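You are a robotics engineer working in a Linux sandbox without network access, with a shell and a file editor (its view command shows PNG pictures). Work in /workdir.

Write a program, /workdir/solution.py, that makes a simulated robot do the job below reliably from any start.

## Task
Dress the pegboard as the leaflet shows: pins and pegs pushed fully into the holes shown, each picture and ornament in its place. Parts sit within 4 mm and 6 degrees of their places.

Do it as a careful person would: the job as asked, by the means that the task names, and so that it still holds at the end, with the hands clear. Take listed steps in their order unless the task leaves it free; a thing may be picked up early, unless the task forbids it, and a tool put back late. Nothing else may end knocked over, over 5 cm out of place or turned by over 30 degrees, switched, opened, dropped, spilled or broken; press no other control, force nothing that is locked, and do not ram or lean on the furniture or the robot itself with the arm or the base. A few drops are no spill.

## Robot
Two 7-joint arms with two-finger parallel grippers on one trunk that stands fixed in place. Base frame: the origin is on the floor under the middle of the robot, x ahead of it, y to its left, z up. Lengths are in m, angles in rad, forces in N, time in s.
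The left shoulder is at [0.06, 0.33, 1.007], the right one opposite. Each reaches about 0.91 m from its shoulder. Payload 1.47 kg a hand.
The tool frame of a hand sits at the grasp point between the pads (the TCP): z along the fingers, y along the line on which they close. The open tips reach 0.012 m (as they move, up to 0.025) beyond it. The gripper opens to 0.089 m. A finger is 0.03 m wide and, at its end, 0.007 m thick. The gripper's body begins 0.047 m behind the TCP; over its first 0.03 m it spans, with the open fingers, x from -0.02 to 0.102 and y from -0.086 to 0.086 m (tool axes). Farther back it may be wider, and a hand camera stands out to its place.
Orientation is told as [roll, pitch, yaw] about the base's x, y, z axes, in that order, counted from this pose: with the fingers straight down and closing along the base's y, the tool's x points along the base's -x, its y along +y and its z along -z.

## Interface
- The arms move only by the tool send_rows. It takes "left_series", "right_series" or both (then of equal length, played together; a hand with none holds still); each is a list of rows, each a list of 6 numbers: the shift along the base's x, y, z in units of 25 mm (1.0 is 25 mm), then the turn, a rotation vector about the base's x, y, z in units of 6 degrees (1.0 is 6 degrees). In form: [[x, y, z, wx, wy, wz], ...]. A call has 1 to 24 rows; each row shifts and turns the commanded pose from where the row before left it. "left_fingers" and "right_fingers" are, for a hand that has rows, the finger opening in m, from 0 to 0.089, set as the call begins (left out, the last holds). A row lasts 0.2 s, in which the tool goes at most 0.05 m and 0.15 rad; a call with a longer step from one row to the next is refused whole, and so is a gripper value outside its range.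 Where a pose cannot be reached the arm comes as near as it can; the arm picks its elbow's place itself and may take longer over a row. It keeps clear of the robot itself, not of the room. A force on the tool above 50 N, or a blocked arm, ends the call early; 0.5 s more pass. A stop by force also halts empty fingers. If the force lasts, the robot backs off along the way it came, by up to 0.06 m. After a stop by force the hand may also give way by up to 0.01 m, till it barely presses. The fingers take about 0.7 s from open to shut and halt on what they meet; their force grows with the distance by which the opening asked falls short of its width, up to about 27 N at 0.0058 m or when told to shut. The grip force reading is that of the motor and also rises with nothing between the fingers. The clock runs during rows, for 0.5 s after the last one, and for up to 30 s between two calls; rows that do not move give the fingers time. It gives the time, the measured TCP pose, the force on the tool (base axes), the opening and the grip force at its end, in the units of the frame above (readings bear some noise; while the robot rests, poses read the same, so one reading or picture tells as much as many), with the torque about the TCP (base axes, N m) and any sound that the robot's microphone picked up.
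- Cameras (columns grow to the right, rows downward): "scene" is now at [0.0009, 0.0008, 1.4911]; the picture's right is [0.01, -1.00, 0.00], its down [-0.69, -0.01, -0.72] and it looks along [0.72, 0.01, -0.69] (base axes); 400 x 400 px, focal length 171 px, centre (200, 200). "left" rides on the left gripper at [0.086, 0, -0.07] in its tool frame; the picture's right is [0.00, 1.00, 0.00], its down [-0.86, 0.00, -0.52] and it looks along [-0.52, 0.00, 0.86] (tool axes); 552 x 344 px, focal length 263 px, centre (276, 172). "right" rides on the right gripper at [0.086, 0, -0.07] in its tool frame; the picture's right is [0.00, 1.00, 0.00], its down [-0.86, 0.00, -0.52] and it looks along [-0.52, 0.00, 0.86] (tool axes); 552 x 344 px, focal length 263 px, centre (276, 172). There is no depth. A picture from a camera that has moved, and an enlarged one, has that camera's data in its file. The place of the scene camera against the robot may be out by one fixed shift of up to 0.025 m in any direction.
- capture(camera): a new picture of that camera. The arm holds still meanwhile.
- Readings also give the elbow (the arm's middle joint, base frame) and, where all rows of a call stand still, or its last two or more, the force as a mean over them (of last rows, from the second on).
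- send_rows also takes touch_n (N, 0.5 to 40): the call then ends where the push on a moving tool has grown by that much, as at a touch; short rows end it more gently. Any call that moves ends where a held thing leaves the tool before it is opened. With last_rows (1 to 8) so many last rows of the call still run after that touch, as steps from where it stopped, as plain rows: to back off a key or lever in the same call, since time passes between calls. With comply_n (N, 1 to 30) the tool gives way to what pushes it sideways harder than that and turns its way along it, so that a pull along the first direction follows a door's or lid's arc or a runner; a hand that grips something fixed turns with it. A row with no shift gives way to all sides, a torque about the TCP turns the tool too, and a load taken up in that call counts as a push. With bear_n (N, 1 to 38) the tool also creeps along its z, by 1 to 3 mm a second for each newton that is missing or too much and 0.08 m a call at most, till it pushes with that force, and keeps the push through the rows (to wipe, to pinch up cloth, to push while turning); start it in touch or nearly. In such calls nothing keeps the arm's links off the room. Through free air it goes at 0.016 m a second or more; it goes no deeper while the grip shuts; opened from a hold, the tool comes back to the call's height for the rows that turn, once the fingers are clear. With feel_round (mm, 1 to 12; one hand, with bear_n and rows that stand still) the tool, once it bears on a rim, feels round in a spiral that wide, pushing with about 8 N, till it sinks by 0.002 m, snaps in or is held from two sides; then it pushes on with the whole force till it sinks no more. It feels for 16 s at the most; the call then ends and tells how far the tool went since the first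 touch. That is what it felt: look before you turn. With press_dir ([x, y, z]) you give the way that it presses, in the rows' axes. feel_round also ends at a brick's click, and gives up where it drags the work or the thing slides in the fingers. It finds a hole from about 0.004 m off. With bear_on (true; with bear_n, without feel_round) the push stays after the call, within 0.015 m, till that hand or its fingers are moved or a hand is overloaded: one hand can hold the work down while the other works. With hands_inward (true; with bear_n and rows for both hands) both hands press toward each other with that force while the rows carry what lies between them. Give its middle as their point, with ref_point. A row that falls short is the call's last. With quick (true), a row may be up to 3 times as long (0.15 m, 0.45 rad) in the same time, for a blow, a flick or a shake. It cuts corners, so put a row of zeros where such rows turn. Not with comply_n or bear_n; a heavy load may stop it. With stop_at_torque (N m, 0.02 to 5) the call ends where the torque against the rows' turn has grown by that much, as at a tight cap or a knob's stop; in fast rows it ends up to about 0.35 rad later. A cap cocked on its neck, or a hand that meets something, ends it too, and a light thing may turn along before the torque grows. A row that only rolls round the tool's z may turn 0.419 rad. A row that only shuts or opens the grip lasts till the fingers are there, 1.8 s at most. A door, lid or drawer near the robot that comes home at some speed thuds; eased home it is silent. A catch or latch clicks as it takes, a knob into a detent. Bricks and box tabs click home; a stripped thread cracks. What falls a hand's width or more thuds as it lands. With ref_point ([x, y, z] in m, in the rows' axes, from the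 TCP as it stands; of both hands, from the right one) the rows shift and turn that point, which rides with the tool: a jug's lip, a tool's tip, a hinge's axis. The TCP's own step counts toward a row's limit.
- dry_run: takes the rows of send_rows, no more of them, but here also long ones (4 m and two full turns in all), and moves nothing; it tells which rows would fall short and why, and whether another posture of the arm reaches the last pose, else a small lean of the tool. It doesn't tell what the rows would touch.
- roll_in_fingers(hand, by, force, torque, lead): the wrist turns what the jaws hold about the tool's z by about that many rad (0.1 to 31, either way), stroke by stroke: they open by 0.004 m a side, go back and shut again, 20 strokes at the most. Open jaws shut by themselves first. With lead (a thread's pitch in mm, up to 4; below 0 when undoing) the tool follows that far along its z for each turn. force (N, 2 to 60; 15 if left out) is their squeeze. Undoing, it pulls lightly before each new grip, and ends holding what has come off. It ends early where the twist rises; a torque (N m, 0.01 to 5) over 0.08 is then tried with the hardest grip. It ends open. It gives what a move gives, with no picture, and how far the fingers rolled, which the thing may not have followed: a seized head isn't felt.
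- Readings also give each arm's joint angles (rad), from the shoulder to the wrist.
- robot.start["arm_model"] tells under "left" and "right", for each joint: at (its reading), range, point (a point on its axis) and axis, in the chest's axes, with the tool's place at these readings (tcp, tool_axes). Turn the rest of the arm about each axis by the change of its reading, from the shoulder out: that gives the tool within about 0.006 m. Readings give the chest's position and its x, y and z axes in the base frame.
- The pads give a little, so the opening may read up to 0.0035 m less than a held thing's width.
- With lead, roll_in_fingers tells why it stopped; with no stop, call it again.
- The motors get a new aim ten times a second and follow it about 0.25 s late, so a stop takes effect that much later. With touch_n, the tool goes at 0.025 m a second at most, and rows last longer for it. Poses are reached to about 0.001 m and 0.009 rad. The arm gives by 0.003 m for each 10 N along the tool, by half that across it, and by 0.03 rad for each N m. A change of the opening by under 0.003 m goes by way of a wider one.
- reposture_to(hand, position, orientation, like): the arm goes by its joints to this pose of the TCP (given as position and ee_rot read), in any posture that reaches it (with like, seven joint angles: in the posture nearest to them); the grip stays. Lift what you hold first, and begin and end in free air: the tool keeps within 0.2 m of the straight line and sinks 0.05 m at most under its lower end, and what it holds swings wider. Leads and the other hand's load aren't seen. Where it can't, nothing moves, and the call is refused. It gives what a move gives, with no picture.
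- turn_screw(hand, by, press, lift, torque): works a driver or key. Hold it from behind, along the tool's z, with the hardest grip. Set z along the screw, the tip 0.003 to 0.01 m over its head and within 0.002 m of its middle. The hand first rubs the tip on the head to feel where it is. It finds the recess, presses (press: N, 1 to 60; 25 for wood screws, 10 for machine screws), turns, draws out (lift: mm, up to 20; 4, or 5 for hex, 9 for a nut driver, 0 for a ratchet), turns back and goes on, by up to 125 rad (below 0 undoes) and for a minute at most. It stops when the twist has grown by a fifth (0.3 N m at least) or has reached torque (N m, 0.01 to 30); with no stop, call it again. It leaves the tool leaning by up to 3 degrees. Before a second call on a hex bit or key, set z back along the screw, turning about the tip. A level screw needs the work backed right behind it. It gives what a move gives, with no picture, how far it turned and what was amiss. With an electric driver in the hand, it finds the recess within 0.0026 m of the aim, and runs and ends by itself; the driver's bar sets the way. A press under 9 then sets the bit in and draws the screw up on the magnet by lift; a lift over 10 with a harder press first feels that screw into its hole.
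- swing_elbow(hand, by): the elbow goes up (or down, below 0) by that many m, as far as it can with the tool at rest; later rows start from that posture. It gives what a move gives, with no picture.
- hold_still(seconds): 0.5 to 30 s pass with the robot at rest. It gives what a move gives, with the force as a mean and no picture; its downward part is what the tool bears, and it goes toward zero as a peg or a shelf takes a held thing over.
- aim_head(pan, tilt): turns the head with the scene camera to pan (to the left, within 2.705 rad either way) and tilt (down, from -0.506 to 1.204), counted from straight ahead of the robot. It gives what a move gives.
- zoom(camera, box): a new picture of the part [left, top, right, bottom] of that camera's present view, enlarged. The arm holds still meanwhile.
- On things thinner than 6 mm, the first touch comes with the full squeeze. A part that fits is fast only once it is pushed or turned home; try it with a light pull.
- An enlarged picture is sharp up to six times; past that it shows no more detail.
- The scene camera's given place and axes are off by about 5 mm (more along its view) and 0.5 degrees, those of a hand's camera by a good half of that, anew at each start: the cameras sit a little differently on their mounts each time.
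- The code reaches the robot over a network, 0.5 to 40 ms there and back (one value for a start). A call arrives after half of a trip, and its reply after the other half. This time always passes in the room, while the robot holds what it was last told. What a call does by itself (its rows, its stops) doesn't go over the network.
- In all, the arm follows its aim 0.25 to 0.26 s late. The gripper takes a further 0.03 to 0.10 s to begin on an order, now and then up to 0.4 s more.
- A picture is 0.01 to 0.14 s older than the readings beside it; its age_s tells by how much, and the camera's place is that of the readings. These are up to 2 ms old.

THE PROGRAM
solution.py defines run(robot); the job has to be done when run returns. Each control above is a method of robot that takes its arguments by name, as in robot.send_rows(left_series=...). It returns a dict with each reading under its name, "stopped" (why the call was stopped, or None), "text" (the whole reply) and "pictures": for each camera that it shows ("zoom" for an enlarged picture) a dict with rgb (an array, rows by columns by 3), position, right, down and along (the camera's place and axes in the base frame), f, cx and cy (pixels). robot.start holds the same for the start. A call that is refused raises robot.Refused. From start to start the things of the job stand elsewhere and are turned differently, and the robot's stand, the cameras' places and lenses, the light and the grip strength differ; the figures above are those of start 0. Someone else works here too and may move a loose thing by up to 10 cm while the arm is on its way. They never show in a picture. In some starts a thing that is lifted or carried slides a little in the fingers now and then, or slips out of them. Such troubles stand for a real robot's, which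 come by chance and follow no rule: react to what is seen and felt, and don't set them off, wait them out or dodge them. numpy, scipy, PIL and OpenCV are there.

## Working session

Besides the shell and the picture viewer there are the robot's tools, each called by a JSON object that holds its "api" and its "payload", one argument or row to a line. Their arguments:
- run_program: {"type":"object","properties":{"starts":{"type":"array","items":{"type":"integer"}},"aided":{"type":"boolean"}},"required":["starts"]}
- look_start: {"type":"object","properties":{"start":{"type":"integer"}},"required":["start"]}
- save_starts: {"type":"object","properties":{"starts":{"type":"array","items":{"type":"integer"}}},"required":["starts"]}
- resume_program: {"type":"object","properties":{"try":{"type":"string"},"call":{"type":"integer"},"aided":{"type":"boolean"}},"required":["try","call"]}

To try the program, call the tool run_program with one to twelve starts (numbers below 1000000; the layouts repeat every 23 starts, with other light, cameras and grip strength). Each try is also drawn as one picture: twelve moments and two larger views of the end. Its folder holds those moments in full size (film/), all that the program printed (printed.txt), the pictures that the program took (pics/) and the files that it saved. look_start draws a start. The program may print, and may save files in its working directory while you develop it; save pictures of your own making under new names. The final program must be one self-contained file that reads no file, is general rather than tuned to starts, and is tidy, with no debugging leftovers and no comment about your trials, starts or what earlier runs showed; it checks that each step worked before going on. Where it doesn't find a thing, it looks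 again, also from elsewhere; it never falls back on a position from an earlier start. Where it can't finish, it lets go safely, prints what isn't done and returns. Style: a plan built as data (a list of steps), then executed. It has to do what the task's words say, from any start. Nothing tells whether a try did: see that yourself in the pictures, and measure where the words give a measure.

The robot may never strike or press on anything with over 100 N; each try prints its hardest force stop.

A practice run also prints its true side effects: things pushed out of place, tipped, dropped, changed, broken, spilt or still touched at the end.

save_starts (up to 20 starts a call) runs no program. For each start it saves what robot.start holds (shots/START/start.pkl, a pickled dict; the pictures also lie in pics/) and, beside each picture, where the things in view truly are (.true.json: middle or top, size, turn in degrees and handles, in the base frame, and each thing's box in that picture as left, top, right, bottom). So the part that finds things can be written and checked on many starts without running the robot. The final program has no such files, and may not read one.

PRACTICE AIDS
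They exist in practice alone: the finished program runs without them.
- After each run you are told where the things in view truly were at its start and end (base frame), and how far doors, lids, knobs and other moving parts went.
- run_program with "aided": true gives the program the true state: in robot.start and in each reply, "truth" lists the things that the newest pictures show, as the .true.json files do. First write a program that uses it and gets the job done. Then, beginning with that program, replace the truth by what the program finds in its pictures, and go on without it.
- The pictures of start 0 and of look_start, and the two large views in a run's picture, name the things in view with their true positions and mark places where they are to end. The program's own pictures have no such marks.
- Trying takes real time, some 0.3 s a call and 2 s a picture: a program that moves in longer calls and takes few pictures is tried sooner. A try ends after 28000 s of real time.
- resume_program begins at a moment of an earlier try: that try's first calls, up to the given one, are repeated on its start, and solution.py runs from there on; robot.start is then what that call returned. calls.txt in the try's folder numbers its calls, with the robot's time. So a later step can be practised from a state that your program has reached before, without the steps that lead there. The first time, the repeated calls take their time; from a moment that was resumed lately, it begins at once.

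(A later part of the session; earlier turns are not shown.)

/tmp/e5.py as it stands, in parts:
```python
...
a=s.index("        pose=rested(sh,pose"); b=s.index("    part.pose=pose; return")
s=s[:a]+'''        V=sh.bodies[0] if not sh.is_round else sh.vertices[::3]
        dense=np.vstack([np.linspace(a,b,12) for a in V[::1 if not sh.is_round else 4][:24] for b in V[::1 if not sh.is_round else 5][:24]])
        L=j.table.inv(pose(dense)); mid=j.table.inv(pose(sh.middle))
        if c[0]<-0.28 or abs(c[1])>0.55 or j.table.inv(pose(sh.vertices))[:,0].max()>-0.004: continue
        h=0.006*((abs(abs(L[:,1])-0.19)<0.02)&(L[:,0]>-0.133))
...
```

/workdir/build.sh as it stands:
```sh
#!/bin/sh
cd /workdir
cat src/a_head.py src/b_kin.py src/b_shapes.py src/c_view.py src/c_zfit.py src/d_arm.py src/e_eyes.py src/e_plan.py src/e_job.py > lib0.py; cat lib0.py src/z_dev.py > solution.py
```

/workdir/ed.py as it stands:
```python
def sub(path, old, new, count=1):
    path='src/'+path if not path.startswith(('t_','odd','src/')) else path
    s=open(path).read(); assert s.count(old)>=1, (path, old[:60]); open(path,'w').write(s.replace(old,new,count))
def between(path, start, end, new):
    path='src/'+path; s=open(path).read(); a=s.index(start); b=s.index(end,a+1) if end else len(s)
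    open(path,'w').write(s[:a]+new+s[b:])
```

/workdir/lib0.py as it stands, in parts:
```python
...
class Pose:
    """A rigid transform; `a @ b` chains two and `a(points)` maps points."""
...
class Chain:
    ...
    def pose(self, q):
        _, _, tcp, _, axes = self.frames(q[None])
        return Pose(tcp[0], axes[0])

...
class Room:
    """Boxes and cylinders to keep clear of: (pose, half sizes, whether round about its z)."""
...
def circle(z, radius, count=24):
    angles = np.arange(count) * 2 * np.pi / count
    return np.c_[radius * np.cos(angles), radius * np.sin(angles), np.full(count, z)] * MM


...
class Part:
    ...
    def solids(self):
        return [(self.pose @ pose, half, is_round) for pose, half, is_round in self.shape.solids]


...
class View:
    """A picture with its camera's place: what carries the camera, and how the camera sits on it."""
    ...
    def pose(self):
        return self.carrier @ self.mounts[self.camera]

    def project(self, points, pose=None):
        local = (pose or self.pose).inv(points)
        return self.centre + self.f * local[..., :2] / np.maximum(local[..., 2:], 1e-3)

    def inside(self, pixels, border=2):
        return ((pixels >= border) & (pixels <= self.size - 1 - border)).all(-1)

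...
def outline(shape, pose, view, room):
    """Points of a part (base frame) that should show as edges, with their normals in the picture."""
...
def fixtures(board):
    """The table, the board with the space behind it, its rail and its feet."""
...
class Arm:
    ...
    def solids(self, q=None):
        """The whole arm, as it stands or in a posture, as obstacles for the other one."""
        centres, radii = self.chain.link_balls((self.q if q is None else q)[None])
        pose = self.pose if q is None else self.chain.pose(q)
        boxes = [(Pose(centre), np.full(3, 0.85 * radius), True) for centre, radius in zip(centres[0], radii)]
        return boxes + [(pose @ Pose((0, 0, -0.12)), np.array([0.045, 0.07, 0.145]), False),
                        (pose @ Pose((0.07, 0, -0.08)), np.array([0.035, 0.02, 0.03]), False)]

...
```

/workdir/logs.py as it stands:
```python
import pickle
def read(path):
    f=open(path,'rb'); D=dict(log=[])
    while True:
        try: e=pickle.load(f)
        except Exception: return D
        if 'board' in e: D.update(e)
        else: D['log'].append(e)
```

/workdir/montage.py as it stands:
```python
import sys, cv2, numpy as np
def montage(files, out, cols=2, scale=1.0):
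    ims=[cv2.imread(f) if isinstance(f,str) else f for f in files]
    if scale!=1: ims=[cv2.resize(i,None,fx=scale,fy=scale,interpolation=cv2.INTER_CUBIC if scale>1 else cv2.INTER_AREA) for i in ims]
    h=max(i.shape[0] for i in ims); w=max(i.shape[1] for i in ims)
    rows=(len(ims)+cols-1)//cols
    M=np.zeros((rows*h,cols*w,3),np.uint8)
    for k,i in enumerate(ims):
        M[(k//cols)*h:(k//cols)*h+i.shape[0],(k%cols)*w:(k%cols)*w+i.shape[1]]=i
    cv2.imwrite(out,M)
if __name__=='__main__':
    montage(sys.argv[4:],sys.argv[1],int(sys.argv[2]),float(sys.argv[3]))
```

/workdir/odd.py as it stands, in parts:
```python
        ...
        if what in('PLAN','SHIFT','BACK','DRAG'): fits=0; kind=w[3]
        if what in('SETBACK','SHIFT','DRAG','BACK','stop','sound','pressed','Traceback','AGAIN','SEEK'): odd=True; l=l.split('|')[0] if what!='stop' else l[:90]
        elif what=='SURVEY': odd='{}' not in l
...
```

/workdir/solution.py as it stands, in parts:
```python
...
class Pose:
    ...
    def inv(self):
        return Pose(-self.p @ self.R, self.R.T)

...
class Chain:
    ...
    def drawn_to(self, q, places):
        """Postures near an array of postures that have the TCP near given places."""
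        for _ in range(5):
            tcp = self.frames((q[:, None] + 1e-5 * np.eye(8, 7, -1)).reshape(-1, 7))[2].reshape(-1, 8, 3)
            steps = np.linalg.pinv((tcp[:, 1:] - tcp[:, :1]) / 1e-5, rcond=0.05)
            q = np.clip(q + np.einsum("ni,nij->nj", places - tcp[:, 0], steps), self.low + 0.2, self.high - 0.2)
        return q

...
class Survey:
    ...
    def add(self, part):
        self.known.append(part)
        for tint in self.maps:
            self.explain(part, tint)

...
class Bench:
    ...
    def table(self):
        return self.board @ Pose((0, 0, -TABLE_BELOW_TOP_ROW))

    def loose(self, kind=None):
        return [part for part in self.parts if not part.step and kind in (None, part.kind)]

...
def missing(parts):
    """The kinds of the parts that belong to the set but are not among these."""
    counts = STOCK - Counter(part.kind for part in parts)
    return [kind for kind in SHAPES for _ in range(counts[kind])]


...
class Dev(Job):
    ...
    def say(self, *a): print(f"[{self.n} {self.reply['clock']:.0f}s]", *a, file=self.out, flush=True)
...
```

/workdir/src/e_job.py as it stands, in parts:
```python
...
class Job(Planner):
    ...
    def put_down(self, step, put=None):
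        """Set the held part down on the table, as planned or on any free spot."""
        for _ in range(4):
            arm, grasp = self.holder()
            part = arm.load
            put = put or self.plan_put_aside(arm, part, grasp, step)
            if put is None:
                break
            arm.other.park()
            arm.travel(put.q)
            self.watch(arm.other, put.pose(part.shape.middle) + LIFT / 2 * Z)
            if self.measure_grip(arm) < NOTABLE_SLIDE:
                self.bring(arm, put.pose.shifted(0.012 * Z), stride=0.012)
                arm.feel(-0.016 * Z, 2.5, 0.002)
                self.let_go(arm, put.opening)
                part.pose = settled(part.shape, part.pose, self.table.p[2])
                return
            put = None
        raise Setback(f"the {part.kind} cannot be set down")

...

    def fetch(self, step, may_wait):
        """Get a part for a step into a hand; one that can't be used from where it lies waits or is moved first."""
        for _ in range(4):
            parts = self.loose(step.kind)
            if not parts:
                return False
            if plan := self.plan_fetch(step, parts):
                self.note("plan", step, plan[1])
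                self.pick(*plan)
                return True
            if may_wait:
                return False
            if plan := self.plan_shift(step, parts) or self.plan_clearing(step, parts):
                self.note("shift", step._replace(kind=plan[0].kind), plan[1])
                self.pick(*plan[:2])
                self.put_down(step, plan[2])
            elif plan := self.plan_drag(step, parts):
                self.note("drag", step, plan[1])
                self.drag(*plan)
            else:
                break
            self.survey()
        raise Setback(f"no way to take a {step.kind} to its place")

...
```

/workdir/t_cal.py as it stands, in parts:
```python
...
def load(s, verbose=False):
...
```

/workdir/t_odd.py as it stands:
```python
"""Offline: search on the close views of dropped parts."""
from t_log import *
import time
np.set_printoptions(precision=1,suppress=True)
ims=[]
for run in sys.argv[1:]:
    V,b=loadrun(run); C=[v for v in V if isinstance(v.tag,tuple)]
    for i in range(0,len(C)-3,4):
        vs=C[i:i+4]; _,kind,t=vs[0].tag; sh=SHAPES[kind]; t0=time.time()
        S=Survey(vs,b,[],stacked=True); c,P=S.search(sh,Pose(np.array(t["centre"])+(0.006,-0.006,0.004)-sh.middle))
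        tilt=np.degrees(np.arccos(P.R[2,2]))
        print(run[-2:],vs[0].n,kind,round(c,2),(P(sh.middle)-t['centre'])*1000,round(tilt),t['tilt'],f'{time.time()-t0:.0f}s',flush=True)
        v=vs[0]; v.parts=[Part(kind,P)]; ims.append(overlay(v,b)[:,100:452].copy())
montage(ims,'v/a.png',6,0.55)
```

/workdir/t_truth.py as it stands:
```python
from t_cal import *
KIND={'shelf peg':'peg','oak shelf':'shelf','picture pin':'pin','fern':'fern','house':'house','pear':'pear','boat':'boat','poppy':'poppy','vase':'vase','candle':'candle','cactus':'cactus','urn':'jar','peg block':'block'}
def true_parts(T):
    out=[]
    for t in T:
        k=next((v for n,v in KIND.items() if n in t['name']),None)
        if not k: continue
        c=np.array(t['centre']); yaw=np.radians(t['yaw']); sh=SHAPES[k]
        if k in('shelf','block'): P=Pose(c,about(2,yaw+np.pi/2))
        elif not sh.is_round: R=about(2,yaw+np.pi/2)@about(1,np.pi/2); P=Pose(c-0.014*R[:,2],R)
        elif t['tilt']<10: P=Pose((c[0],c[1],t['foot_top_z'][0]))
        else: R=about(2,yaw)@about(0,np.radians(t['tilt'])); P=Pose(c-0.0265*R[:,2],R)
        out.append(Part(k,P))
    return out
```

```bash
cd /workdir && cat t_sur.py | head -40; export OMP_NUM_THREADS=1; (timeout 560 python t_odd.py 022_start24 022_start27 022_start33 > v/odd.txt 2>&1 &); timeout 560 python t_sur.py 0 1 2 3 4 5 7 8 9 10 11 2>&1 | cut -c1-260; cat v/odd.txt
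```

```text
from t_truth import *
from montage import montage
import t_cal
def views_of(s,tags=('table','top')):
    V,b,T=load(s); out=[]
    for tag,v in V:
        if tag in tags:
            if v.camera!='scene':
                for side in (1,-1): v.blank(v.clear,[v.carrier(finger_corners(0.089)*(1,side,1))],2)
            out.append(v)
    return out,b,true_parts(T)
if __name__=='__main__':
  for s in map(int,sys.argv[1:]):
    views,b,TP=views_of(s); t0=time.time()
    S=Survey(views,b,[]); line=[]
    for kind,shape in SHAPES.items():
        for n in range(STOCK[kind]):
            cr,p=S.find(kind)
            if cr<0.2: line.append(f'MISSING {kind} {cr:.2f}'); continue
            S.add(p)
            c=[t for t in TP if t.kind==kind]; e=min([np.linalg.norm((t.middle-p.middle)) for t in c],default=np.nan)
            line.append(f"{kind if n==0 else ''} {cr:.2f}"+(f"/{e*1000:.1f}" if e>0.0015 and kind!='candle' else '')+('L' if shape.is_round and p.pose.R[2,2]<0.5 else ''))
    for kind in SHAPES:
        cr,p=S.find(kind)
        if cr>0.05: line.append(f'[EXTRA {kind} {cr:.2f}]')
    print(s,f'{time.time()-t0:.0f}s',*line,flush=True)
0 25s block 0.80 shelf 0.81  0.73 boat 0.50 house 0.54 poppy 0.43 fern 0.56 pear 0.56 vase 0.58 candle 0.72 cactus 0.64 jar 0.75 peg 0.60  0.59  0.54  0.53 pin 0.58  0.57  0.56  0.53  0.44 [EXTRA cactus 0.06] [EXTRA jar 0.09] [EXTRA peg 0.18] [EXTRA pin 0.08]
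1 31s block 0.76 shelf 0.78  0.76 boat 0.53 house 0.57 poppy 0.45 fern 0.57 pear 0.50 vase 0.51 candle 0.59 cactus 0.70 jar 0.61 peg 0.59  0.57  0.55  0.53 pin 0.58  0.57  0.52  0.52  0.43 [EXTRA fern 0.10] [EXTRA pear 0.12] [EXTRA candle 0.18] [EXTRA cactus 0
2 30s block 0.80 shelf 0.86  0.71 boat 0.53 house 0.57 poppy 0.41 fern 0.59 pear 0.54 vase 0.53 candle 0.68 cactus 0.66 jar 0.67 peg 0.59  0.54  0.52  0.45 pin 0.57  0.45  0.45  0.34/2.4L  0.31/2.0L [EXTRA candle 0.10] [EXTRA cactus 0.06] [EXTRA jar 0.09] [EXT
3 27s block 0.76 shelf 0.77  0.77 boat 0.48 house 0.54 poppy 0.42 fern 0.52 pear 0.52 vase 0.57 candle 0.58 cactus 0.58 jar 0.58 peg 0.63  0.63  0.61  0.60 pin 0.65  0.62  0.56  0.56  0.56 [EXTRA fern 0.06] [EXTRA candle 0.10] [EXTRA cactus 0.12] [EXTRA jar 0.
4 28s block 0.80 shelf 0.84  0.74 boat 0.57 house 0.57 poppy 0.45 fern 0.57 pear 0.57 vase 0.55 candle 0.66 cactus 0.57 jar 0.71 peg 0.58  0.58  0.57  0.56 pin 0.61  0.59  0.59  0.58  0.43 [EXTRA candle 0.10] [EXTRA cactus 0.08] [EXTRA jar 0.06] [EXTRA peg 0.1
5 27s block 0.77 shelf 0.80  0.73 boat 0.50 house 0.57 poppy 0.45 fern 0.53 pear 0.53 vase 0.60 candle 0.68 cactus 0.57 jar 0.70 peg 0.57  0.56  0.53  0.51 pin 0.60  0.58  0.57  0.52  0.42 [EXTRA candle 0.08] [EXTRA cactus 0.07] [EXTRA jar 0.10] [EXTRA peg 0.2
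7 32s block 0.77 shelf 0.74  0.73 boat 0.49 house 0.55 poppy 0.42 fern 0.53 pear 0.52 vase 0.58 candle 0.59 cactus 0.62 jar 0.68 peg 0.58  0.56  0.56  0.55 pin 0.50  0.50  0.49  0.49  0.42 [EXTRA pear 0.05] [EXTRA candle 0.12] [EXTRA cactus 0.11] [EXTRA jar 0.
8 25s block 0.72 shelf 0.80  0.71 boat 0.51 house 0.51 poppy 0.39 fern 0.55 pear 0.50 vase 0.59 candle 0.60 cactus 0.57 jar 0.73 peg 0.59  0.59  0.57  0.57 pin 0.57  0.57  0.56  0.54  0.50 [EXTRA candle 0.12] [EXTRA cactus 0.08] [EXTRA jar 0.08] [EXTRA peg 0.1
9 23s block 0.76 shelf 0.77  0.74 boat 0.46 house 0.59 poppy 0.44 fern 0.54 pear 0.53 vase 0.58 candle 0.71 cactus 0.68 jar 0.73 peg 0.61  0.61  0.61  0.58 pin 0.59  0.59  0.61  0.59  0.57 [EXTRA candle 0.10] [EXTRA cactus 0.06] [EXTRA jar 0.12] [EXTRA peg 0.2
10 23s block 0.82 shelf 0.83  0.78 boat 0.53 house 0.54 poppy 0.45 fern 0.56 pear 0.52 vase 0.62 candle 0.64 cactus 0.58 jar 0.63/1.5 peg 0.63  0.61  0.60  0.59 pin 0.60  0.59  0.57  0.57  0.50 [EXTRA pear 0.05] [EXTRA candle 0.09] [EXTRA cactus 0.09] [EXTRA j
11 26s block 0.73 shelf 0.80  0.69 boat 0.45 house 0.53 poppy 0.35 fern 0.50 pear 0.47 vase 0.59 candle 0.49 cactus 0.67 jar 0.71 peg 0.50  0.50  0.49  0.49 pin 0.53  0.55  0.51  0.47  0.32L [EXTRA candle 0.10] [EXTRA cactus 0.05] [EXTRA jar 0.10] [EXTRA peg 0
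24 238 peg 0.38 [ 0.6  0.1 -0.4] 89 90 7s
27 242 peg 0.48 [ 0.1 -0.1 -0.4] 65 65 5s
27 252 peg 0.49 [-0.1 -0.4 -0.8] 8 8 5s
27 262 shelf 0.69 [ 0.2 -0.3 -0.5] 4 4 10s
27 273 fern 0.5 [-0.4  0.   0.1] 90 90 11s
27 285 pin 0.21 [ 19.9 -46.6  26.9] 70 92 6s
27 296 poppy 0.41 [ 0.   0.2 -0.8] 89 90 12s
33 249 peg 0.39 [ 0.1  0.5 -0.2] 90 90 7s
33 259 shelf 0.51 [-0.1  0.2 -0.2] 172 172 10s
33 271 fern 0.27 [-1.5 -0.2  0.6] 90 90 12s
33 284 pin 0.44 [-0.4  0.   0. ] 92 92 6s
33 296 pear 0.66 [ 0.1  0.  -1.2] 88 88 6s
33 306 pin 0.59 [-0.7  0.3  0.1] 92 92 3s
```

```bash
cd /workdir && sed -i 's/        for _ in range(4):\n            parts = self.loose/X/' src/e_job.py && cat > src/x_chaos.py <<'EOF'

class Chaos(Dev):
    def __init__(self, robot):
        super().__init__(robot); self.rng = np.random.default_rng(int(robot.start['left_position'][0] * 1e4)); self.count = None; self.done = set(); self.gone = Counter()
    def fetch(self, step, may_wait):
        self.armed = step not in self.done
        return super().fetch(step, may_wait)
    def pick(self, part, reach):
        self.count = None
        super().pick(part, reach)
        if self.step not in self.done:
            self.done.add(self.step)
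            if self.rng.random() < 0.42: self.count = int(self.rng.choice([0, 1, 1, 2, 2, 3, 4]))
    def let_go(self, arm, opening):
        self.count = None; super().let_go(arm, opening)
    def call(self, name, **k):
        arm = next((a for a in self.arms if a.load), None)
        if arm and self.count is not None:
            if self.count == 0:
                self.count = None; self.say('CHAOS', arm.load.kind, self.table.inv(arm.load.middle) * 1000)
                for w in (arm.opening + 0.012, 0): self.robot.send_rows(**{f'{arm.side}_series': [[0] * 6] * 4, f'{arm.side}_fingers': w})
                return super().call('hold_still', seconds=0.5)
            self.count -= 1
        return super().call(name, **k)
    def seek(self, kind, views):
        before = missing(self.parts).count(kind)
        if before <= self.gone[kind]: return
        super().seek(kind, views)
        if missing(self.parts).count(kind) == before: self.gone[kind] += 1
Dev = Chaos
EOF
python - <<'EOF'
from ed import *
sub('e_job.py','''        for _ in range(4):
            parts = self.loose(step.kind)''','''        for _ in range(5):
            parts = self.loose(step.kind)''')
sub('odd.py',"'AGAIN','SEEK')","'AGAIN','SEEK','CHAOS')")
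s=open('src/x_chaos.py').read().replace("    def fetch(self, step, may_wait):\n        self.armed = step not in self.done\n        return super().fetch(step, may_wait)\n","")
open('src/x_chaos.py','w').write(s)
EOF
./build.sh; cat src/x_chaos.py >> solution.py; python -c "import solution"; rm -rf runs/021* runs/023*; df -h . | tail -1
```

```text
/dev/vda        252G  3.1G   79G   4% /
```

{"api": "run_program", "payload": {
  "starts": [26,28,30],
  "aided": true
}}

```text
start 26: the program ran to its end; ended at 3127 s after 1540 calls; force stops 0; side effects: none; picture: runs/025_start26/film.png
truly, at the start (base frame, m): black shelf peg middle [0.612, -0.113, 0.794], turned -90.0 degrees; black shelf peg middle [0.612, -0.161, 0.794], turned -90.0 degrees; black shelf peg middle [0.612, -0.209, 0.794], turned -90.0 degrees; black shelf peg middle [0.612, -0.257, 0.794], turned -90.0 degrees; little oak shelf middle [0.573, 0.064, 0.749], turned -80.0 degrees; little oak shelf middle [0.674, 0.073, 0.749], turned -87.0 degrees; brass picture pin middle [0.752, 0.139, 0.766], turned -97.0 degrees; black-framed fern miniature middle [0.627, 0.474, 0.748], turned -89.0 degrees; brass picture pin middle [0.609, -0.344, 0.766], turned -25.0 degrees; gold-framed house miniature middle [0.594, 0.29, 0.748], turned -93.0 degrees; brass picture pin middle [0.516, -0.211, 0.766], turned 78.0 degrees; white-framed pear miniature middle [0.576, 0.208, 0.748], turned -92.0 degrees; brass picture pin middle [0.726, -0.051, 0.772], turned -1.0 degrees; red-framed boat miniature middle [0.581, 0.572, 0.748], turned -103.0 degrees; brass picture pin middle [0.747, -0.195, 0.766], turned -132.0 degrees; green-framed poppy miniature middle [0.622, 0.389, 0.748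], turned -92.0 degrees
truly, at the end (base frame, m): black shelf peg middle [0.785, 0.196, 0.834], turned 88.0 degrees; black shelf peg middle [0.689, -0.117, 0.746], turned 35.0 degrees; black shelf peg middle [0.785, 0.065, 0.974], turned 96.0 degrees; little oak shelf middle [0.573, 0.064, 0.749], turned -80.0 degrees; little oak shelf middle [0.674, 0.073, 0.749], turned -87.0 degrees; brass picture pin middle [0.8, 0.325, 1.044], turned 92.0 degrees; black-framed fern miniature middle [0.797, 0.326, 1.0], turned -90.0 degrees; brass picture pin middle [0.8, 0.065, 0.905], turned 89.0 degrees; gold-framed house miniature middle [0.796, 0.195, 1.0], turned -91.0 degrees; brass picture pin middle [0.8, -0.065, 0.904], turned -78.0 degrees; white-framed pear miniature middle [0.737, 0.136, 0.748], turned -105.0 degrees; brass picture pin middle [0.8, 0.13, 0.975], turned 88.0 degrees; red-framed boat miniature middle [0.797, 0.066, 0.86], turned -90.0 degrees; brass picture pin middle [0.8, 0.195, 1.044], turned -103.0 degrees; green-framed poppy miniature middle [0.796, -0.064, 0.86], turned -89.0 degrees; little blue vase middle [0.714, 0.379, 0.77], turned 79.0 degrees
truly, parts that move: flat card box lid flap turns from 90 (shut) to 0 (open) degrees: 0 at the start, 0 to 0 on the way, 0 at the end; flat card box left lid wing turns from 90 (shut) to 0 (open) degrees: 0 at the start, 0 to 0 on the way, 0 at the end; flat card box lid turns from 90 (shut) to 0 (open) degrees: 0 at the start, 0 to 0 on the way, 0 at the end
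SETBACK the pin slipped out of the fingers
SETBACK the pear slipped out of the fingers
SETBACK the fern slipped out of the fingers
SETBACK the poppy slipped out of the fingers
SETBACK no way to take a pear to its place
SETBACK no way to take a pear to its place
SETBACK no way to take a pear to its place
SETBACK no way to take a pear to its place
SETBACK no way to take a pear to its place
SETBACK the peg slipped out of the fingers
SETBACK the peg slipped out of the fingers
SETBACK the fingers did not close on the peg
SETBACK the peg is not where it was
SETBACK the peg is not where it was
SETBACK no way to take a pear to its place
SETBACK no way to take a pear to its place
SETBACK no way to take a pear to its place
SETBACK no way to take a pear to its place
SETBACK no way to take a pear to its place
not done: ['pear', 'peg', 'peg', 'shelf', 'shelf', 'vase', 'candle', 'cactus', 'jar']

start 28: the program ran to its end; ended at 4127 s after 2213 calls; force stops 0; side effects: pb cactus broken; picture: runs/025_start28/film.png
truly, at the start (base frame, m): black shelf peg middle [0.583, -0.118, 0.794], turned -90.0 degrees; black shelf peg middle [0.583, -0.166, 0.794], turned -90.0 degrees; black shelf peg middle [0.583, -0.214, 0.794], turned -90.0 degrees; black shelf peg middle [0.583, -0.262, 0.794], turned -90.0 degrees; little oak shelf middle [0.568, 0.066, 0.749], turned 93.0 degrees; little oak shelf middle [0.712, 0.165, 0.749], turned 82.0 degrees; brass picture pin middle [0.616, -0.049, 0.766], turned 65.0 degrees; black-framed fern miniature middle [0.647, 0.466, 0.748], turned -91.0 degrees; brass picture pin middle [0.762, -0.232, 0.766], turned 16.0 degrees; gold-framed house miniature middle [0.589, 0.286, 0.748], turned -102.0 degrees; brass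 picture pin middle [0.656, -0.09, 0.766], turned 76.0 degrees; white-framed pear miniature middle [0.582, 0.201, 0.748], turned -91.0 degrees; brass picture pin middle [0.709, -0.255, 0.766], turned 177.0 degrees; red-framed boat miniature middle [0.599, 0.589, 0.748], turned -80.0 degrees; brass picture pin middle [0.671, -0.003, 0.766], turned -177.0 degrees; green-framed poppy miniature middle [0.58, 0.38, 0.748], turned -97.0 degrees
truly, at the end (base frame, m): black shelf peg middle [0.785, 0.065, 0.974], turned 98.0 degrees; black shelf peg middle [0.785, 0.195, 0.834], turned 60.0 degrees; black shelf peg middle [0.785, -0.065, 0.974], turned 92.0 degrees; black shelf peg middle [0.785, 0.324, 0.834], turned 89.0 degrees; little oak shelf middle [0.776, 0.26, 0.842], turned 90.0 degrees; little oak shelf middle [0.777, 0.0, 0.982], turned -90.0 degrees; brass picture pin middle [0.8, 0.066, 0.904], turned -79.0 degrees; black-framed fern miniature middle [0.796, 0.325, 1.0], turned -90.0 degrees; brass picture pin middle [0.8, -0.065, 0.904], turned 86.0 degrees; gold-framed house miniature middle [0.797, 0.194, 1.0], turned -90.0 degrees; brass picture pin middle [0.8, 0.195, 1.044], turned -90.0 degrees; white-framed pear miniature middle [0.543, 0.274, 0.748], turned -79.0 degrees; brass picture pin middle [0.8, 0.13, 0.974], turned -102.0 degrees; red-framed boat miniature middle [0.796, 0.066, 0.86], turned -90.0 degrees; brass picture pin middle [0.8, 0.325, 1.044], turned 91.0 degrees; green-framed poppy miniature middle [0.796, -0.066, 0.86], turned -90.0 degrees
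SETBACK the pin slipped out of the fingers
SETBACK the pin slipped out of the fingers
SETBACK the pin slipped out of the fingers
SETBACK the pin slipped out of the fingers
SETBACK the left arm was stopped: stopped (left hand): the arm was blocked (hand on something outside); the commanded pose is now the measured one
SETBACK the pin cannot be fitted as it is held
SETBACK the pear slipped out of the fingers
SETBACK the fern slipped out of the fingers
SETBACK no way to take a pear to its place
SETBACK no way to take a pear to its place
SETBACK no way to take a pear to its place
SETBACK no way to take a pear to its place
SETBACK no way to take a pear to its place
SETBACK the shelf slipped out of the fingers
SETBACK the hand met something on its way to the shelf
SETBACK the vase slipped out of the fingers
SETBACK the candle slipped out of the fingers
SETBACK the cactus slipped out of the fingers
SETBACK the jar slipped out of the fingers
SETBACK no way to take a pear to its place
SETBACK no way to take a pear to its place
SETBACK no way to take a pear to its place
SETBACK no way to take a pear to its place
SETBACK no way to take a pear to its place
not done: ['pear', 'cactus']

start 30: the program ran to its end; ended at 3020 s after 1557 calls; force stops 0; side effects: none; picture: runs/025_start30/film.png
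truly, at the start (base frame, m): black shelf peg middle [0.609, -0.319, 0.794], turned -90.0 degrees; black shelf peg middle [0.609, -0.367, 0.794], turned -90.0 degrees; black shelf peg middle [0.609, -0.415, 0.794], turned -90.0 degrees; black shelf peg middle [0.609, -0.463, 0.794], turned -90.0 degrees; little oak shelf middle [0.588, -0.131, 0.749], turned -93.0 degrees; little oak shelf middle [0.669, -0.132, 0.749], turned -89.0 degrees; brass picture pin middle [0.65, -0.465, 0.766], turned -89.0 degrees; black-framed fern miniature middle [0.579, 0.261, 0.748], turned -95.0 degrees; brass picture pin middle [0.582, -0.514, 0.767], turned -36.0 degrees; gold-framed house miniature middle [0.594, 0.079, 0.748], turned -91.0 degrees; brass picture pin middle [0.518, -0.375, 0.766], turned 127.0 degrees; white-framed pear miniature middle [0.596, 0.003, 0.748], turned -90.0 degrees; brass picture pin middle [0.728, -0.471, 0.766], turned -59.0 degrees; red-framed boat miniature middle [0.652, 0.355, 0.748], turned -96.0 degrees; brass picture pin middle [0.584, -0.258, 0.766], turned -96.0 degrees; green-framed poppy miniature middle [0.706, 0.233, 0.748], turned -94.0 degrees
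truly, at the end (base frame, m): black shelf peg middle [0.785, -0.134, 0.974], turned 90.0 degrees; black shelf peg middle [0.785, -0.006, 0.834], turned 93.0 degrees; black shelf peg middle [0.741, -0.05, 0.746], turned 75.0 degrees; little oak shelf middle [0.588, -0.131, 0.749], turned -93.0 degrees; little oak shelf middle [0.777, -0.2, 0.982], turned -90.0 degrees; brass picture pin middle [0.8, -0.07, 0.974], turned 90.0 degrees; black-framed fern miniature middle [0.796, 0.126, 1.0], turned -90.0 degrees; brass picture pin middle [0.8, 0.125, 1.044], turned 94.0 degrees; gold-framed house miniature middle [0.796, -0.005, 1.0], turned -90.0 degrees; brass picture pin middle [0.8, -0.265, 0.904], turned -103.0 degrees; white-framed pear miniature middle [0.797, -0.069, 0.943], turned -90.0 degrees; brass picture pin middle [0.8, -0.005, 1.044], turned 89.0 degrees; red-framed boat miniature middle [0.797, -0.136, 0.86], turned -90.0 degrees; brass picture pin middle [0.8, -0.135, 0.904], turned 91.0 degrees; green-framed poppy miniature middle [0.797, -0.265, 0.86], turned -90.0 degrees; little blue vase middle [0.722, 0.476, 0.77], turned 21.0 degrees
truly, parts that move: flat card box lid flap turns from 90 (shut) to 0 (open) degrees: 0 at the start, 0 to 0 on the way, 0 at the end
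SETBACK the fern slipped out of the fingers
SETBACK the boat slipped out of the fingers
SETBACK the boat is not where it was
SETBACK the peg slipped out of the fingers
SETBACK the peg is not where it was
SETBACK the peg is not where it was
SETBACK the peg is not where it was
SETBACK the fingers did not close on the peg
SETBACK the peg is not where it was
not done: ['peg', 'shelf', 'vase', 'candle']
```

```bash
cd /workdir; python odd.py 025 | grep -v "placed peg\|no way to take a pear" | cut -c1-150
```

```text
== runs/025_start26
[174 248s] CHAOS pin [-58 -325 85.4] 
[177 253s] SETBACK the pin slipped out of the fingers 
[210 319s] SEEK pin 0.66 z [-0 -0 1.] t-b [-0.3 -0.5 -0.6] yaw -120.0 tilt 0 
[296 450s] CHAOS pear [-64.2 -0.1 210.8] 
[297 450s] sound heard: thud, thud 
[299 454s] SETBACK the pear slipped out of the fingers 
[334 529s] SEEK pear 0.56 z [-1 0.3 0.] t-b [-0.1 0.6 0.5] yaw -105.0 tilt 90 
[383 612s] CHAOS fern [-88.6 167.9 215.9] 
[384 612s] sound heard: thud 
[386 617s] SETBACK the fern slipped out of the fingers 
[420 681s] SEEK fern 0.51 z [0.5 0.9 -0.] t-b [-0.5 0.8 0.7] yaw -30.0 tilt 90 
[469 766s] CHAOS poppy [-64.3 -195.8 128.] 
[470 766s] sound heard: thud 
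[472 771s] SETBACK the poppy slipped out of the fingers 
[505 834s] SEEK poppy 0.51 z [-0.1 -1 0.] t-b [-0.1 0.5 0.3] yaw -3.0 tilt 90 
[549 936s] grip [-1.4 -0 1.5] [0 0.4 0.] 0.57 t-b [-2.6 -0.2 1.7] yaw -90.0 tilt 1 fern
[716 1285s] CHAOS peg [-70 -195.2 234.6] 
[717 1285s] sound heard: thud 
[719 1289s] SETBACK the peg slipped out of the fingers 
[776 1412s] SEEK peg 0.2 z [-1 0 0.] t-b [65.2 355.5 41.1] yaw -90.0 tilt 0 
[786 1455s] SEEK peg 0.05 z [0.7 0.6 0.4] t-b [-43.6 282.2 -4.8] yaw -90.0 tilt 0 
[799 1500s] SEEK peg 0.23 z [1 -0 -0.] t-b [-38.7 361.2 46.7] yaw -90.0 tilt 0 
[799 1500s] SURVEY missing {'peg': 1} 
[880 1627s] CHAOS peg [-193.5 -293 113.6] 
[883 1631s] SETBACK the peg slipped out of the fingers 
[939 1753s] SEEK peg 0.23 z [1 -0 -0.] t-b [57.9 495.9 -5.4] yaw 35.0 tilt 90 
[948 1788s] SEEK peg 0.13 z [1 -0.2 -0.1] t-b [66.9 463.6 -4.5] yaw 35.0 tilt 90 
[958 1831s] SEEK peg 0.69 z [-0 -1 0.] t-b [-0.4 -1.4 1.2] yaw 0.0 tilt 90 
[958 1831s] SURVEY missing {'peg': 1} 
[973 1862s] SETBACK the fingers did not close on the peg 
[1032 1986s] SEEK peg 0.08 z [-0.8 -0.5 -0.4] t-b [22.7 439.1 17.3] yaw -175.0 tilt 90 
[1046 2035s] SEEK peg 0.2 z [1 -0 0.] t-b [-215.8 410.4 19.9] yaw -175.0 tilt 90 
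[1059 2082s] SEEK peg 0.25 z [1 -0 -0.] t-b [-30.3 448.8 24.9] yaw -175.0 tilt 90 
[1059 2082s] SURVEY missing {'peg': 1} 
[1064 2102s] pick peg [1 -3.9 0.] share 0.41 t-b [173.7 816.6 84.9] yaw 88.0 tilt 92 
[1066 2104s] pick peg [-0 -2.1 0.] share 0.17 t-b [174.7 814.9 84.9] yaw 88.0 tilt 92 
[1069 2111s] SETBACK the peg is not where it was 
[1128 2233s] SEEK peg 0.15 z [1 -0 -0.] t-b [-13.8 421.4 26.1] yaw -175.0 tilt 90 
[1139 2274s] SEEK peg 0.29 z [1 0 0.] t-b [-236.2 439 26.6] yaw -175.0 tilt 90 
[1149 2310s] SEEK peg 0.24 z [-1 -0 0.] t-b [-39.8 448.2 26.2] yaw -175.0 tilt 90 
[1149 2310s] SURVEY missing {'peg': 1} 
[1209 2441s] SEEK peg 0.28 z [1 -0 0.] t-b [-265 439.5 27.7] yaw -175.0 tilt 90 
[1220 2483s] SEEK peg 0.13 z [1 0 0.] t-b [11.5 423.4 27.] yaw -175.0 tilt 90 
[1231 2528s] SEEK peg 0.25 z [1 -0 -0.] t-b [-23.9 444.7 22.8] yaw -175.0 tilt 90 
[1231 2528s] SURVEY missing {'peg': 1} 
[1236 2551s] pick peg [0.4 1.2 0.] share 0.14 t-b [-60.4 802.3 87.7] yaw 88.0 tilt 92 
[1236 2551s] SETBACK the peg is not where it was 
[1290 2664s] SEEK peg 0.05 z [-0.7 -0.6 -0.3] t-b [-139.9 390 -52.5] yaw 35.0 tilt 90 
[1298 2695s] SEEK peg 0.11 z [-0.9 -0.3 -0.2] t-b [24.6 443.2 19.8] yaw -175.0 tilt 90 
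[1307 2727s] SEEK peg 0.11 z [-1 0 -0.] t-b [46.9 418.8 24.] yaw -175.0 tilt 90 
[1307 2727s] SURVEY missing {'peg': 2} 
[1381 2847s] SURVEY missing {'peg': 2} 
[1402 2898s] SURVEY missing {'peg': 2} 
[1423 2951s] SURVEY missing {'peg': 2} 
[1444 3002s] SURVEY missing {'peg': 2} 
[1465 3055s] SURVEY missing {'peg': 2} 
end offsets: pear[ -59.1 6. -195. ] peg[ -0. 130. -1.3] peg[-1.00e-01 -1.29e+02 -1.30e+00] shelf[-102.7 -187. -93.2] shelf[-102.7 73. -233.2]
== runs/025_start28
[72 121s] CHAOS pin [-161.5 -168.5 124.] 
[75 125s] SETBACK the pin slipped out of the fingers 
[109 206s] SEEK block 0.75 z [-0 0 1.] no truth 
[121 241s] SEEK pin 0.44 z [1 0.2 0.2] t-b [-0.2 0.2 -0.3] yaw -36.0 tilt 80 
[136 272s] CHAOS pin [-95.5 -386.6 87.1] 
[139 277s] SETBACK the pin slipped out of the fingers 
[170 350s] SEEK block 0.78 z [0 -0 1.] no truth 
[185 382s] SEEK pin 0.55 z [0 -0 1.] t-b [-0.2 0.1 -0.4] yaw 164.0 tilt 0 
[199 416s] SEEK pin 0.42 z [1 0.2 0.2] t-b [-0.7 -2 1.5] yaw -36.0 tilt 80 
[215 446s] CHAOS pin [-106.2 -98.2 174.9] 
[216 446s] sound heard: thud 
[218 450s] SETBACK the pin slipped out of the fingers 
[249 523s] SEEK block 0.76 z [-0 -0 1.] no truth 
[259 554s] SEEK pin 0.56 z [-0.8 -0.6 -0.] t-b [0.5 0.4 -0.1] yaw -52.0 tilt 92 
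[310 636s] CHAOS pin [-71.3 104.5 290.2] 
[311 636s] sound heard: thud 
[313 641s] SETBACK the pin slipped out of the fingers 
[347 716s] SEEK shelf 0.7 z [0 -0 1.] t-b [-0.4 0.1 0.5] yaw 85.0 tilt 0 
[366 760s] SEEK pin 0.59 z [-1 0 -0.] t-b [0.7 0.1 0.3] yaw -83.0 tilt 92 
[461 922s] SHIFT shelf 0.0 -0.07 
[516 1068s] SEEK block 0.73 z [-0 -0 1.] no truth 
[533 1098s] stop reposture_to stopped (left hand): the arm was blocked (hand on somethin 
[533 1101s] SETBACK the left arm was stopped: stopped (left hand): the arm was blocked (hand on something outside); the commanded pose is now the meas
[595 1215s] SHIFT pin 0.0 -0.07 
[614 1255s] grip [-0.5 0 0.7] [0 2.9 0.] 0.42 t-b [-0.7 -0.5 0.3] yaw 1.0 tilt 92 pin
[616 1255s] grip [-0.9 0 0.9] [0 2.7 0.] 0.4 t-b [-0.7 -0.3 0.7] yaw 1.0 tilt 92 pin
[667 1363s] pushed off [-12.7 -0 0.5] F [-4.6 -2 -2.2] w 13.6 pin
[669 1366s] SETBACK the pin cannot be fitted as it is held 
[712 1459s] SEEK block 0.84 z [-0 -0 1.] no truth 
[759 1535s] CHAOS pear [-91.1 45.1 214.5] 
[760 1535s] sound heard: thud, thud 
[762 1539s] SETBACK the pear slipped out of the fingers 
[817 1676s] SEEK pear 0.48 z [-0.9 -0.3 0.2] t-b [1.3 -0.3 -0.1] yaw -74.0 tilt 78 
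[865 1756s] CHAOS fern [-157.3 336 66.6] 
[866 1756s] sound heard: thud 
[868 1761s] SETBACK the fern slipped out of the fingers 
[902 1824s] SEEK fern 0.59 z [0.8 0.6 0.] t-b [-0.1 0.2 -0.2] yaw -51.0 tilt 90 
[991 2003s] SHIFT pear -0.195 -0.14 
[1249 2500s] entered off [-20.8 -1.2 -0.9] F [-1.1 -0.4 0.4] w 11.4 peg
[1252 2504s] fit peg 0.065 -0.21 
[1259 2511s] entered off [-20.6 -0.6 -1.] F [-0.7 0 -1.] w 11.4 peg
[1262 2514s] fit peg 0.065 -0.21 
[1378 2686s] CHAOS shelf [-119.2 1.3 68.2] 
[1381 2692s] SETBACK the shelf slipped out of the fingers 
[1414 2748s] SEEK shelf 0.67 z [0 0 1.] t-b [0.3 0.3 0.6] yaw -90.0 tilt 0 
[1414 2748s] DRAG shelf -0.13 -0.07 
[1455 2840s] SEEK shelf 0.7 z [0 0 1.] t-b [0.1 -0.1 0.7] yaw -89.0 tilt 0 
[1465 2867s] SETBACK the hand met something on its way to the shelf 
[1498 2924s] SEEK shelf 0.69 z [0 -0 1.] t-b [-0.4 0.5 0.7] yaw -89.0 tilt 0 
[1566 3036s] CHAOS vase [-48.2 400.8 90.4] 
[1569 3041s] SETBACK the vase slipped out of the fingers 
[1600 3088s] SEEK vase 0.65 z [0 -0 1.] t-b [-0.4 0.1 -0.2] yaw -69.0 tilt 0 
[1614 3112s] CHAOS candle [-154.1 -485 84.3] 
[1617 3117s] SETBACK the candle slipped out of the fingers 
[1650 3166s] SEEK candle 0.44 z [-0 -0 1.] t-b [-0.3 0.1 -0.8] yaw 167.0 tilt 0 
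[1668 3199s] CHAOS cactus [-125.7 -52.7 315.] 
[1669 3199s] sound heard: thud 
[1670 3199s] sound heard: crash 
[1671 3203s] SETBACK the cactus slipped out of the fingers 
[1703 3253s] SEEK pear 0.72 z [-1 -0.2 0.] t-b [-0.6 -0.3 0.1] yaw -79.0 tilt 90 
[1743 3352s] SEEK cactus 0.02 z [0.5 -0.8 0.2] t-b [-110 11524.8 -60788.1] yaw 85.0 tilt 161 
[1751 3389s] SEEK cactus 0.12 z [0.1 1 -0.2] t-b [48.8 11514.7 -60788.4] yaw 85.0 tilt 161 
[1760 3426s] SEEK cactus 0.01 z [0.1 1 0.2] t-b [-106 11487.3 -60788.1] yaw 85.0 tilt 161 
[1760 3426s] SURVEY missing {'cactus': 1} 
[1777 3456s] CHAOS jar [-118 536.4 87.] 
[1780 3460s] SETBACK the jar slipped out of the fingers 
[1813 3510s] SEEK jar 0.59 z [0.7 0.7 0.] t-b [-0.2 -0.1 -0.2] yaw 132.0 tilt 90 
[1813 3510s] SURVEY missing {'cactus': 1} 
[2041 3835s] SURVEY missing {'cactus': 1} 
[2062 3888s] SURVEY missing {'cactus': 1} 
[2083 3940s] SURVEY missing {'cactus': 1} 
[2104 3992s] SURVEY missing {'cactus': 1} 
[2125 4042s] SURVEY missing {'cactus': 1} 
[2188 4098s] AGAIN boat 
end offsets: pear[-253. 143.9 -194.9]
== runs/025_start30
[303 443s] CHAOS fern [-63.7 195.7 267.1] 
[304 443s] sound heard: thud, thud 
[306 448s] SETBACK the fern slipped out of the fingers 
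[340 517s] SEEK fern 0.54 z [-1 0.1 0.] t-b [-0.2 0.1 0.6] yaw -98.0 tilt 90 
[355 549s] CHAOS boat [-147.8 233.4 96.2] 
[358 554s] SETBACK the boat slipped out of the fingers 
[391 619s] SEEK boat 0.55 z [0.9 0.3 0.] t-b [0 -0.1 0.6] yaw -70.0 tilt 90 
[424 721s] SEEK fern 0.45 z [-1 0.1 -0.] t-b [-0.7 -0.2 1.2] yaw -93.0 tilt 91 
[424 721s] DRAG fern 0.195 0.0 
[484 888s] SEEK fern 0.43 z [-1 -0.1 0.] t-b [-0.2 -0.3 0.4] yaw -86.0 tilt 90 
[507 936s] grip [1.8 0 -2.9] [-0 0 0.] 0.68 t-b [-0.4 -2.3 0.6] yaw 0.0 tilt 0 fern
[525 968s] grip [-1.5 0 0.1] [-0 -0.5 0.] 0.51 t-b [-2.6 -0.4 2.6] yaw -90.0 tilt 0 fern
[542 1001s] pick boat [1 0.9 0.] share 0.23 t-b [2.2 5.4 -7.4] yaw -83.0 tilt 90 
[545 1007s] pick boat [0.3 1.2 0.] share 0.19 t-b [3 5 -7.4] yaw -83.0 tilt 90 
[550 1016s] SETBACK the boat is not where it was 
[582 1076s] SEEK boat 0.58 z [1 0.1 0.] t-b [0.2 0.4 0.] yaw -83.0 tilt 90 
[582 1076s] SHIFT poppy -0.195 -0.14 
[768 1390s] pressed off F [-3.5 0.4 0.2] w 0.0 
[790 1425s] CHAOS peg [-69.4 64.8 95.5] 
[795 1429s] grip [-3.9 0 4.3] [0 1.5 0.] 0.7 t-b [3.7 -4.7 -0.1] yaw 87.0 tilt 90 peg
[797 1429s] grip [-7.1 -0 16.4] [0 7.2 -0.] 0.91 t-b [-8.3 -8 -0.1] yaw 87.0 tilt 90 peg
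[798 1434s] fit peg 0.065 -0.21 
[802 1439s] grip [7.5 0 -9.2] [0 -4.2 0.] 0.65 t-b [0.1 0.4 0.2] yaw 93.0 tilt 88 peg
[804 1439s] grip [7.4 0 -9.2] [0 -4.1 0.] 0.66 t-b [0.2 0.3 0.2] yaw 93.0 tilt 88 peg
[805 1449s] fit peg 0.065 -0.21 
[838 1492s] CHAOS peg [-123.5 107.4 134.2] 
[841 1496s] SETBACK the peg slipped out of the fingers 
[885 1602s] SEEK peg 0.21 z [-1 0 0.] t-b [97.2 731.5 -12.] yaw 76.0 tilt 90 
[893 1639s] SEEK peg 0.43 z [1 -0 0.] t-b [79.8 735.1 -20.8] yaw 76.0 tilt 90 
[898 1656s] pick peg [-0 0.3 0.] share 0.3 t-b [79.8 734.7 -20.8] yaw 76.0 tilt 90 
[900 1658s] pick peg [0.8 -0.9 0.] share 0.31 t-b [79 735.9 -20.8] yaw 76.0 tilt 90 
[903 1663s] SETBACK the peg is not where it was 
[947 1743s] SEEK peg 0.0 z [-1 -0.1 -0.1] t-b [-92.5 -683.2 52.3] yaw 93.0 tilt 92 
[957 1787s] SEEK peg 0.3 z [-1 -0 -0.] t-b [140.1 730.4 -13.4] yaw 76.0 tilt 90 
[964 1825s] SEEK peg 0.44 z [1 0 0.] t-b [79.9 735.2 -20.4] yaw 76.0 tilt 90 
[969 1842s] pick peg [-0.5 2.5 0.] share 0.34 t-b [80.4 732.8 -20.4] yaw 76.0 tilt 90 
[971 1844s] pick peg [0.4 -0.5 0.] share 0.33 t-b [79.5 735.8 -20.4] yaw 76.0 tilt 90 
[974 1849s] SETBACK the peg is not where it was 
[1017 1946s] SEEK peg 0.39 z [0.1 -0.5 0.9] t-b [89.6 744.3 -36.] yaw 76.0 tilt 90 
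[1021 1958s] pick peg [0.1 0.9 0.] share 0.23 t-b [89.5 743.4 -36.] yaw 76.0 tilt 90 
[1023 1960s] pick peg [-0.4 1.3 0.] share 0.28 t-b [90 743 -36.] yaw 76.0 tilt 90 
[1026 1965s] SETBACK the peg is not where it was 
[1073 2049s] SEEK peg 0.02 z [-0.2 -0.2 1.] t-b [-118.6 -656.8 -25.3] yaw 93.0 tilt 92 
[1078 2084s] SEEK peg 0.34 z [0.9 -0.1 0.3] t-b [127.7 530.4 190.5] yaw 93.0 tilt 92 
[1087 2123s] SEEK peg 0.25 z [1 0 0.] t-b [79.6 735.3 -20.6] yaw 76.0 tilt 90 
[1093 2155s] SEEK peg 0.33 z [1 0 0.] t-b [85 734.8 -21.8] yaw 76.0 tilt 90 
[1098 2175s] pick peg [-0.8 -0.1 0.] share 0.47 t-b [84.6 743.5 -37.5] yaw 76.0 tilt 90 
[1100 2177s] pick peg [0.3 -0.5 0.] share 0.44 t-b [83.4 743.9 -37.5] yaw 76.0 tilt 90 
[1112 2196s] SETBACK the fingers did not close on the peg 
[1157 2299s] SEEK peg 0.22 z [1 0 0.] t-b [79.1 730.1 -13.3] yaw 76.0 tilt 90 
[1163 2331s] SEEK peg 0.39 z [1 0 0.] t-b [74.1 735.2 -21.5] yaw 76.0 tilt 90 
[1168 2348s] pick peg [-0 0.3 0.] share 0.31 t-b [74.1 734.9 -21.5] yaw 76.0 tilt 90 
[1170 2350s] pick peg [1 0.2 0.] share 0.3 t-b [73.1 735 -21.5] yaw 76.0 tilt 90 
[1173 2355s] SETBACK the peg is not where it was 
[1218 2464s] SEEK peg 0.23 z [1 0 0.] t-b [99.9 728.1 -9.5] yaw 76.0 tilt 90 
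[1228 2514s] SEEK peg 0.02 z [0.7 0.3 0.7] t-b [-89.9 -646 -67.3] yaw 93.0 tilt 92 
[1237 2558s] SEEK peg 0.03 z [-0.6 0.6 0.5] t-b [-107.5 -612.7 -0.] yaw 93.0 tilt 92 
[1237 2558s] SURVEY missing {'peg': 1} 
[1321 2687s] SHIFT jar -0.175 -0.07 
[1367 2769s] SURVEY missing {'peg': 1} 
[1437 2847s] AGAIN pin 
[1466 2896s] SURVEY missing {'peg': 1} 
[1525 2951s] AGAIN pin 
end offsets: peg[ -0.5 131. -1. ] peg[ -0.5 -131. -1. ] shelf[-189.1 -191. -93. ] vase[ -53.2 371. -110.9]
```

```bash
cd /workdir && cat > t_log.py <<'EOF'
from t_truth import *
from montage import montage
import glob,logs
def loadrun(run,lo=0,hi=1e9):
    D=logs.read(f'runs/{run}/log.pkl'); mounts={k:Pose(*m) for k,m in D['mounts'].items()}; b=Pose(*D['board']); out=[]
    for l in D['log']:
        if not lo<=l['n']<=hi: continue
        pic=dict(rgb=cv2.imdecode(l['jpg'],1),f=l['f'],cx=l['centre'][0]+0.5,cy=l['centre'][1]+0.5)
        v=View(l['cam'],pic,Pose(*l['carrier']),mounts,l['opening']); v.n=l['n']; v.truth=l["truth"]; v.tag=l.get("tag"); v.opening=l['opening']
        v.parts=[Part(k,Pose(p,R),s) for k,p,R,s,h in l['parts']]; v.held=next((p for p,q in zip(v.parts,l['parts']) if q[4]),None); out.append(v)
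    return out,b
def overlay(v,b,parts=None,colour=(0,0,255),im=None):
    im=np.ascontiguousarray(v.rgb[:,:,::-1]) if im is None else im
    for p in parts if parts is not None else v.parts:
        if not v.inside(v.project(p.middle),-100) or v.pose.inv(p.middle)[2]<0.02: continue
        room=Room(fixtures(b)+[s for o in v.parts if np.linalg.norm(o.middle-p.middle)>0.012 for s in o.solids()])
        pts,n=outline(p.shape,p.pose,v,room)
        for q in v.project(pts): cv2.circle(im,(int(round(q[0])),int(round(q[1]))),1,colour,-1)
    cv2.putText(im,str(v.n),(3,15),0,0.5,(255,255,0)); return im
if __name__=='__main__':
    if len(sys.argv)==4: V,b=loadrun(sys.argv[1],int(sys.argv[2]),int(sys.argv[3])); print(*[f'{v.n}{v.camera[0]}' for v in V])
    else:
        ns=list(map(int,sys.argv[4:])); V,b=loadrun(sys.argv[1],min(ns),max(ns))
        montage([overlay(v,b,[] if 'BARE' in os.environ else None) for v in V if v.n in ns],'v/a.png',int(sys.argv[2]),float(sys.argv[3]))
EOF
python t_log.py 025_start26 719 800; python t_log.py 025_start30 841 905; cat logs.py
```

```text
722s 723s 724s 725s 729l 732l 737r 740r 746l 750l 755r 761r 768l 769r 775l 776r 779l 780r 785l 786r 791l 792r 798l 799r
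844s 845s 846s 847s 851l 854l 859r 862r 867l 872r 877r 881l 882r 884l 885r 890l 891r 892l 893r 898r 900r
import pickle
def read(path):
    f=open(path,'rb'); D=dict(log=[])
    while True:
        try: e=pickle.load(f)
        except Exception: return D
        if 'board' in e: D.update(e)
        else: D['log'].append(e)
```

```bash
cd /workdir && cat > t_q.py <<'EOF'
from t_log import *
V,b=loadrun('025_start26',719,776); W,c=loadrun('025_start30',841,893)
montage([overlay(v,b) for v in V if v.n in(723,737,755,768)]+[overlay(v,c) for v in W if v.n in(846,851,867,891)],'v/a.png',4,0.72)
print(b.p,c.p)
EOF
python t_q.py
```

```text
[0.8051 0.13   1.0453] [ 0.8055 -0.07    1.045 ]
```

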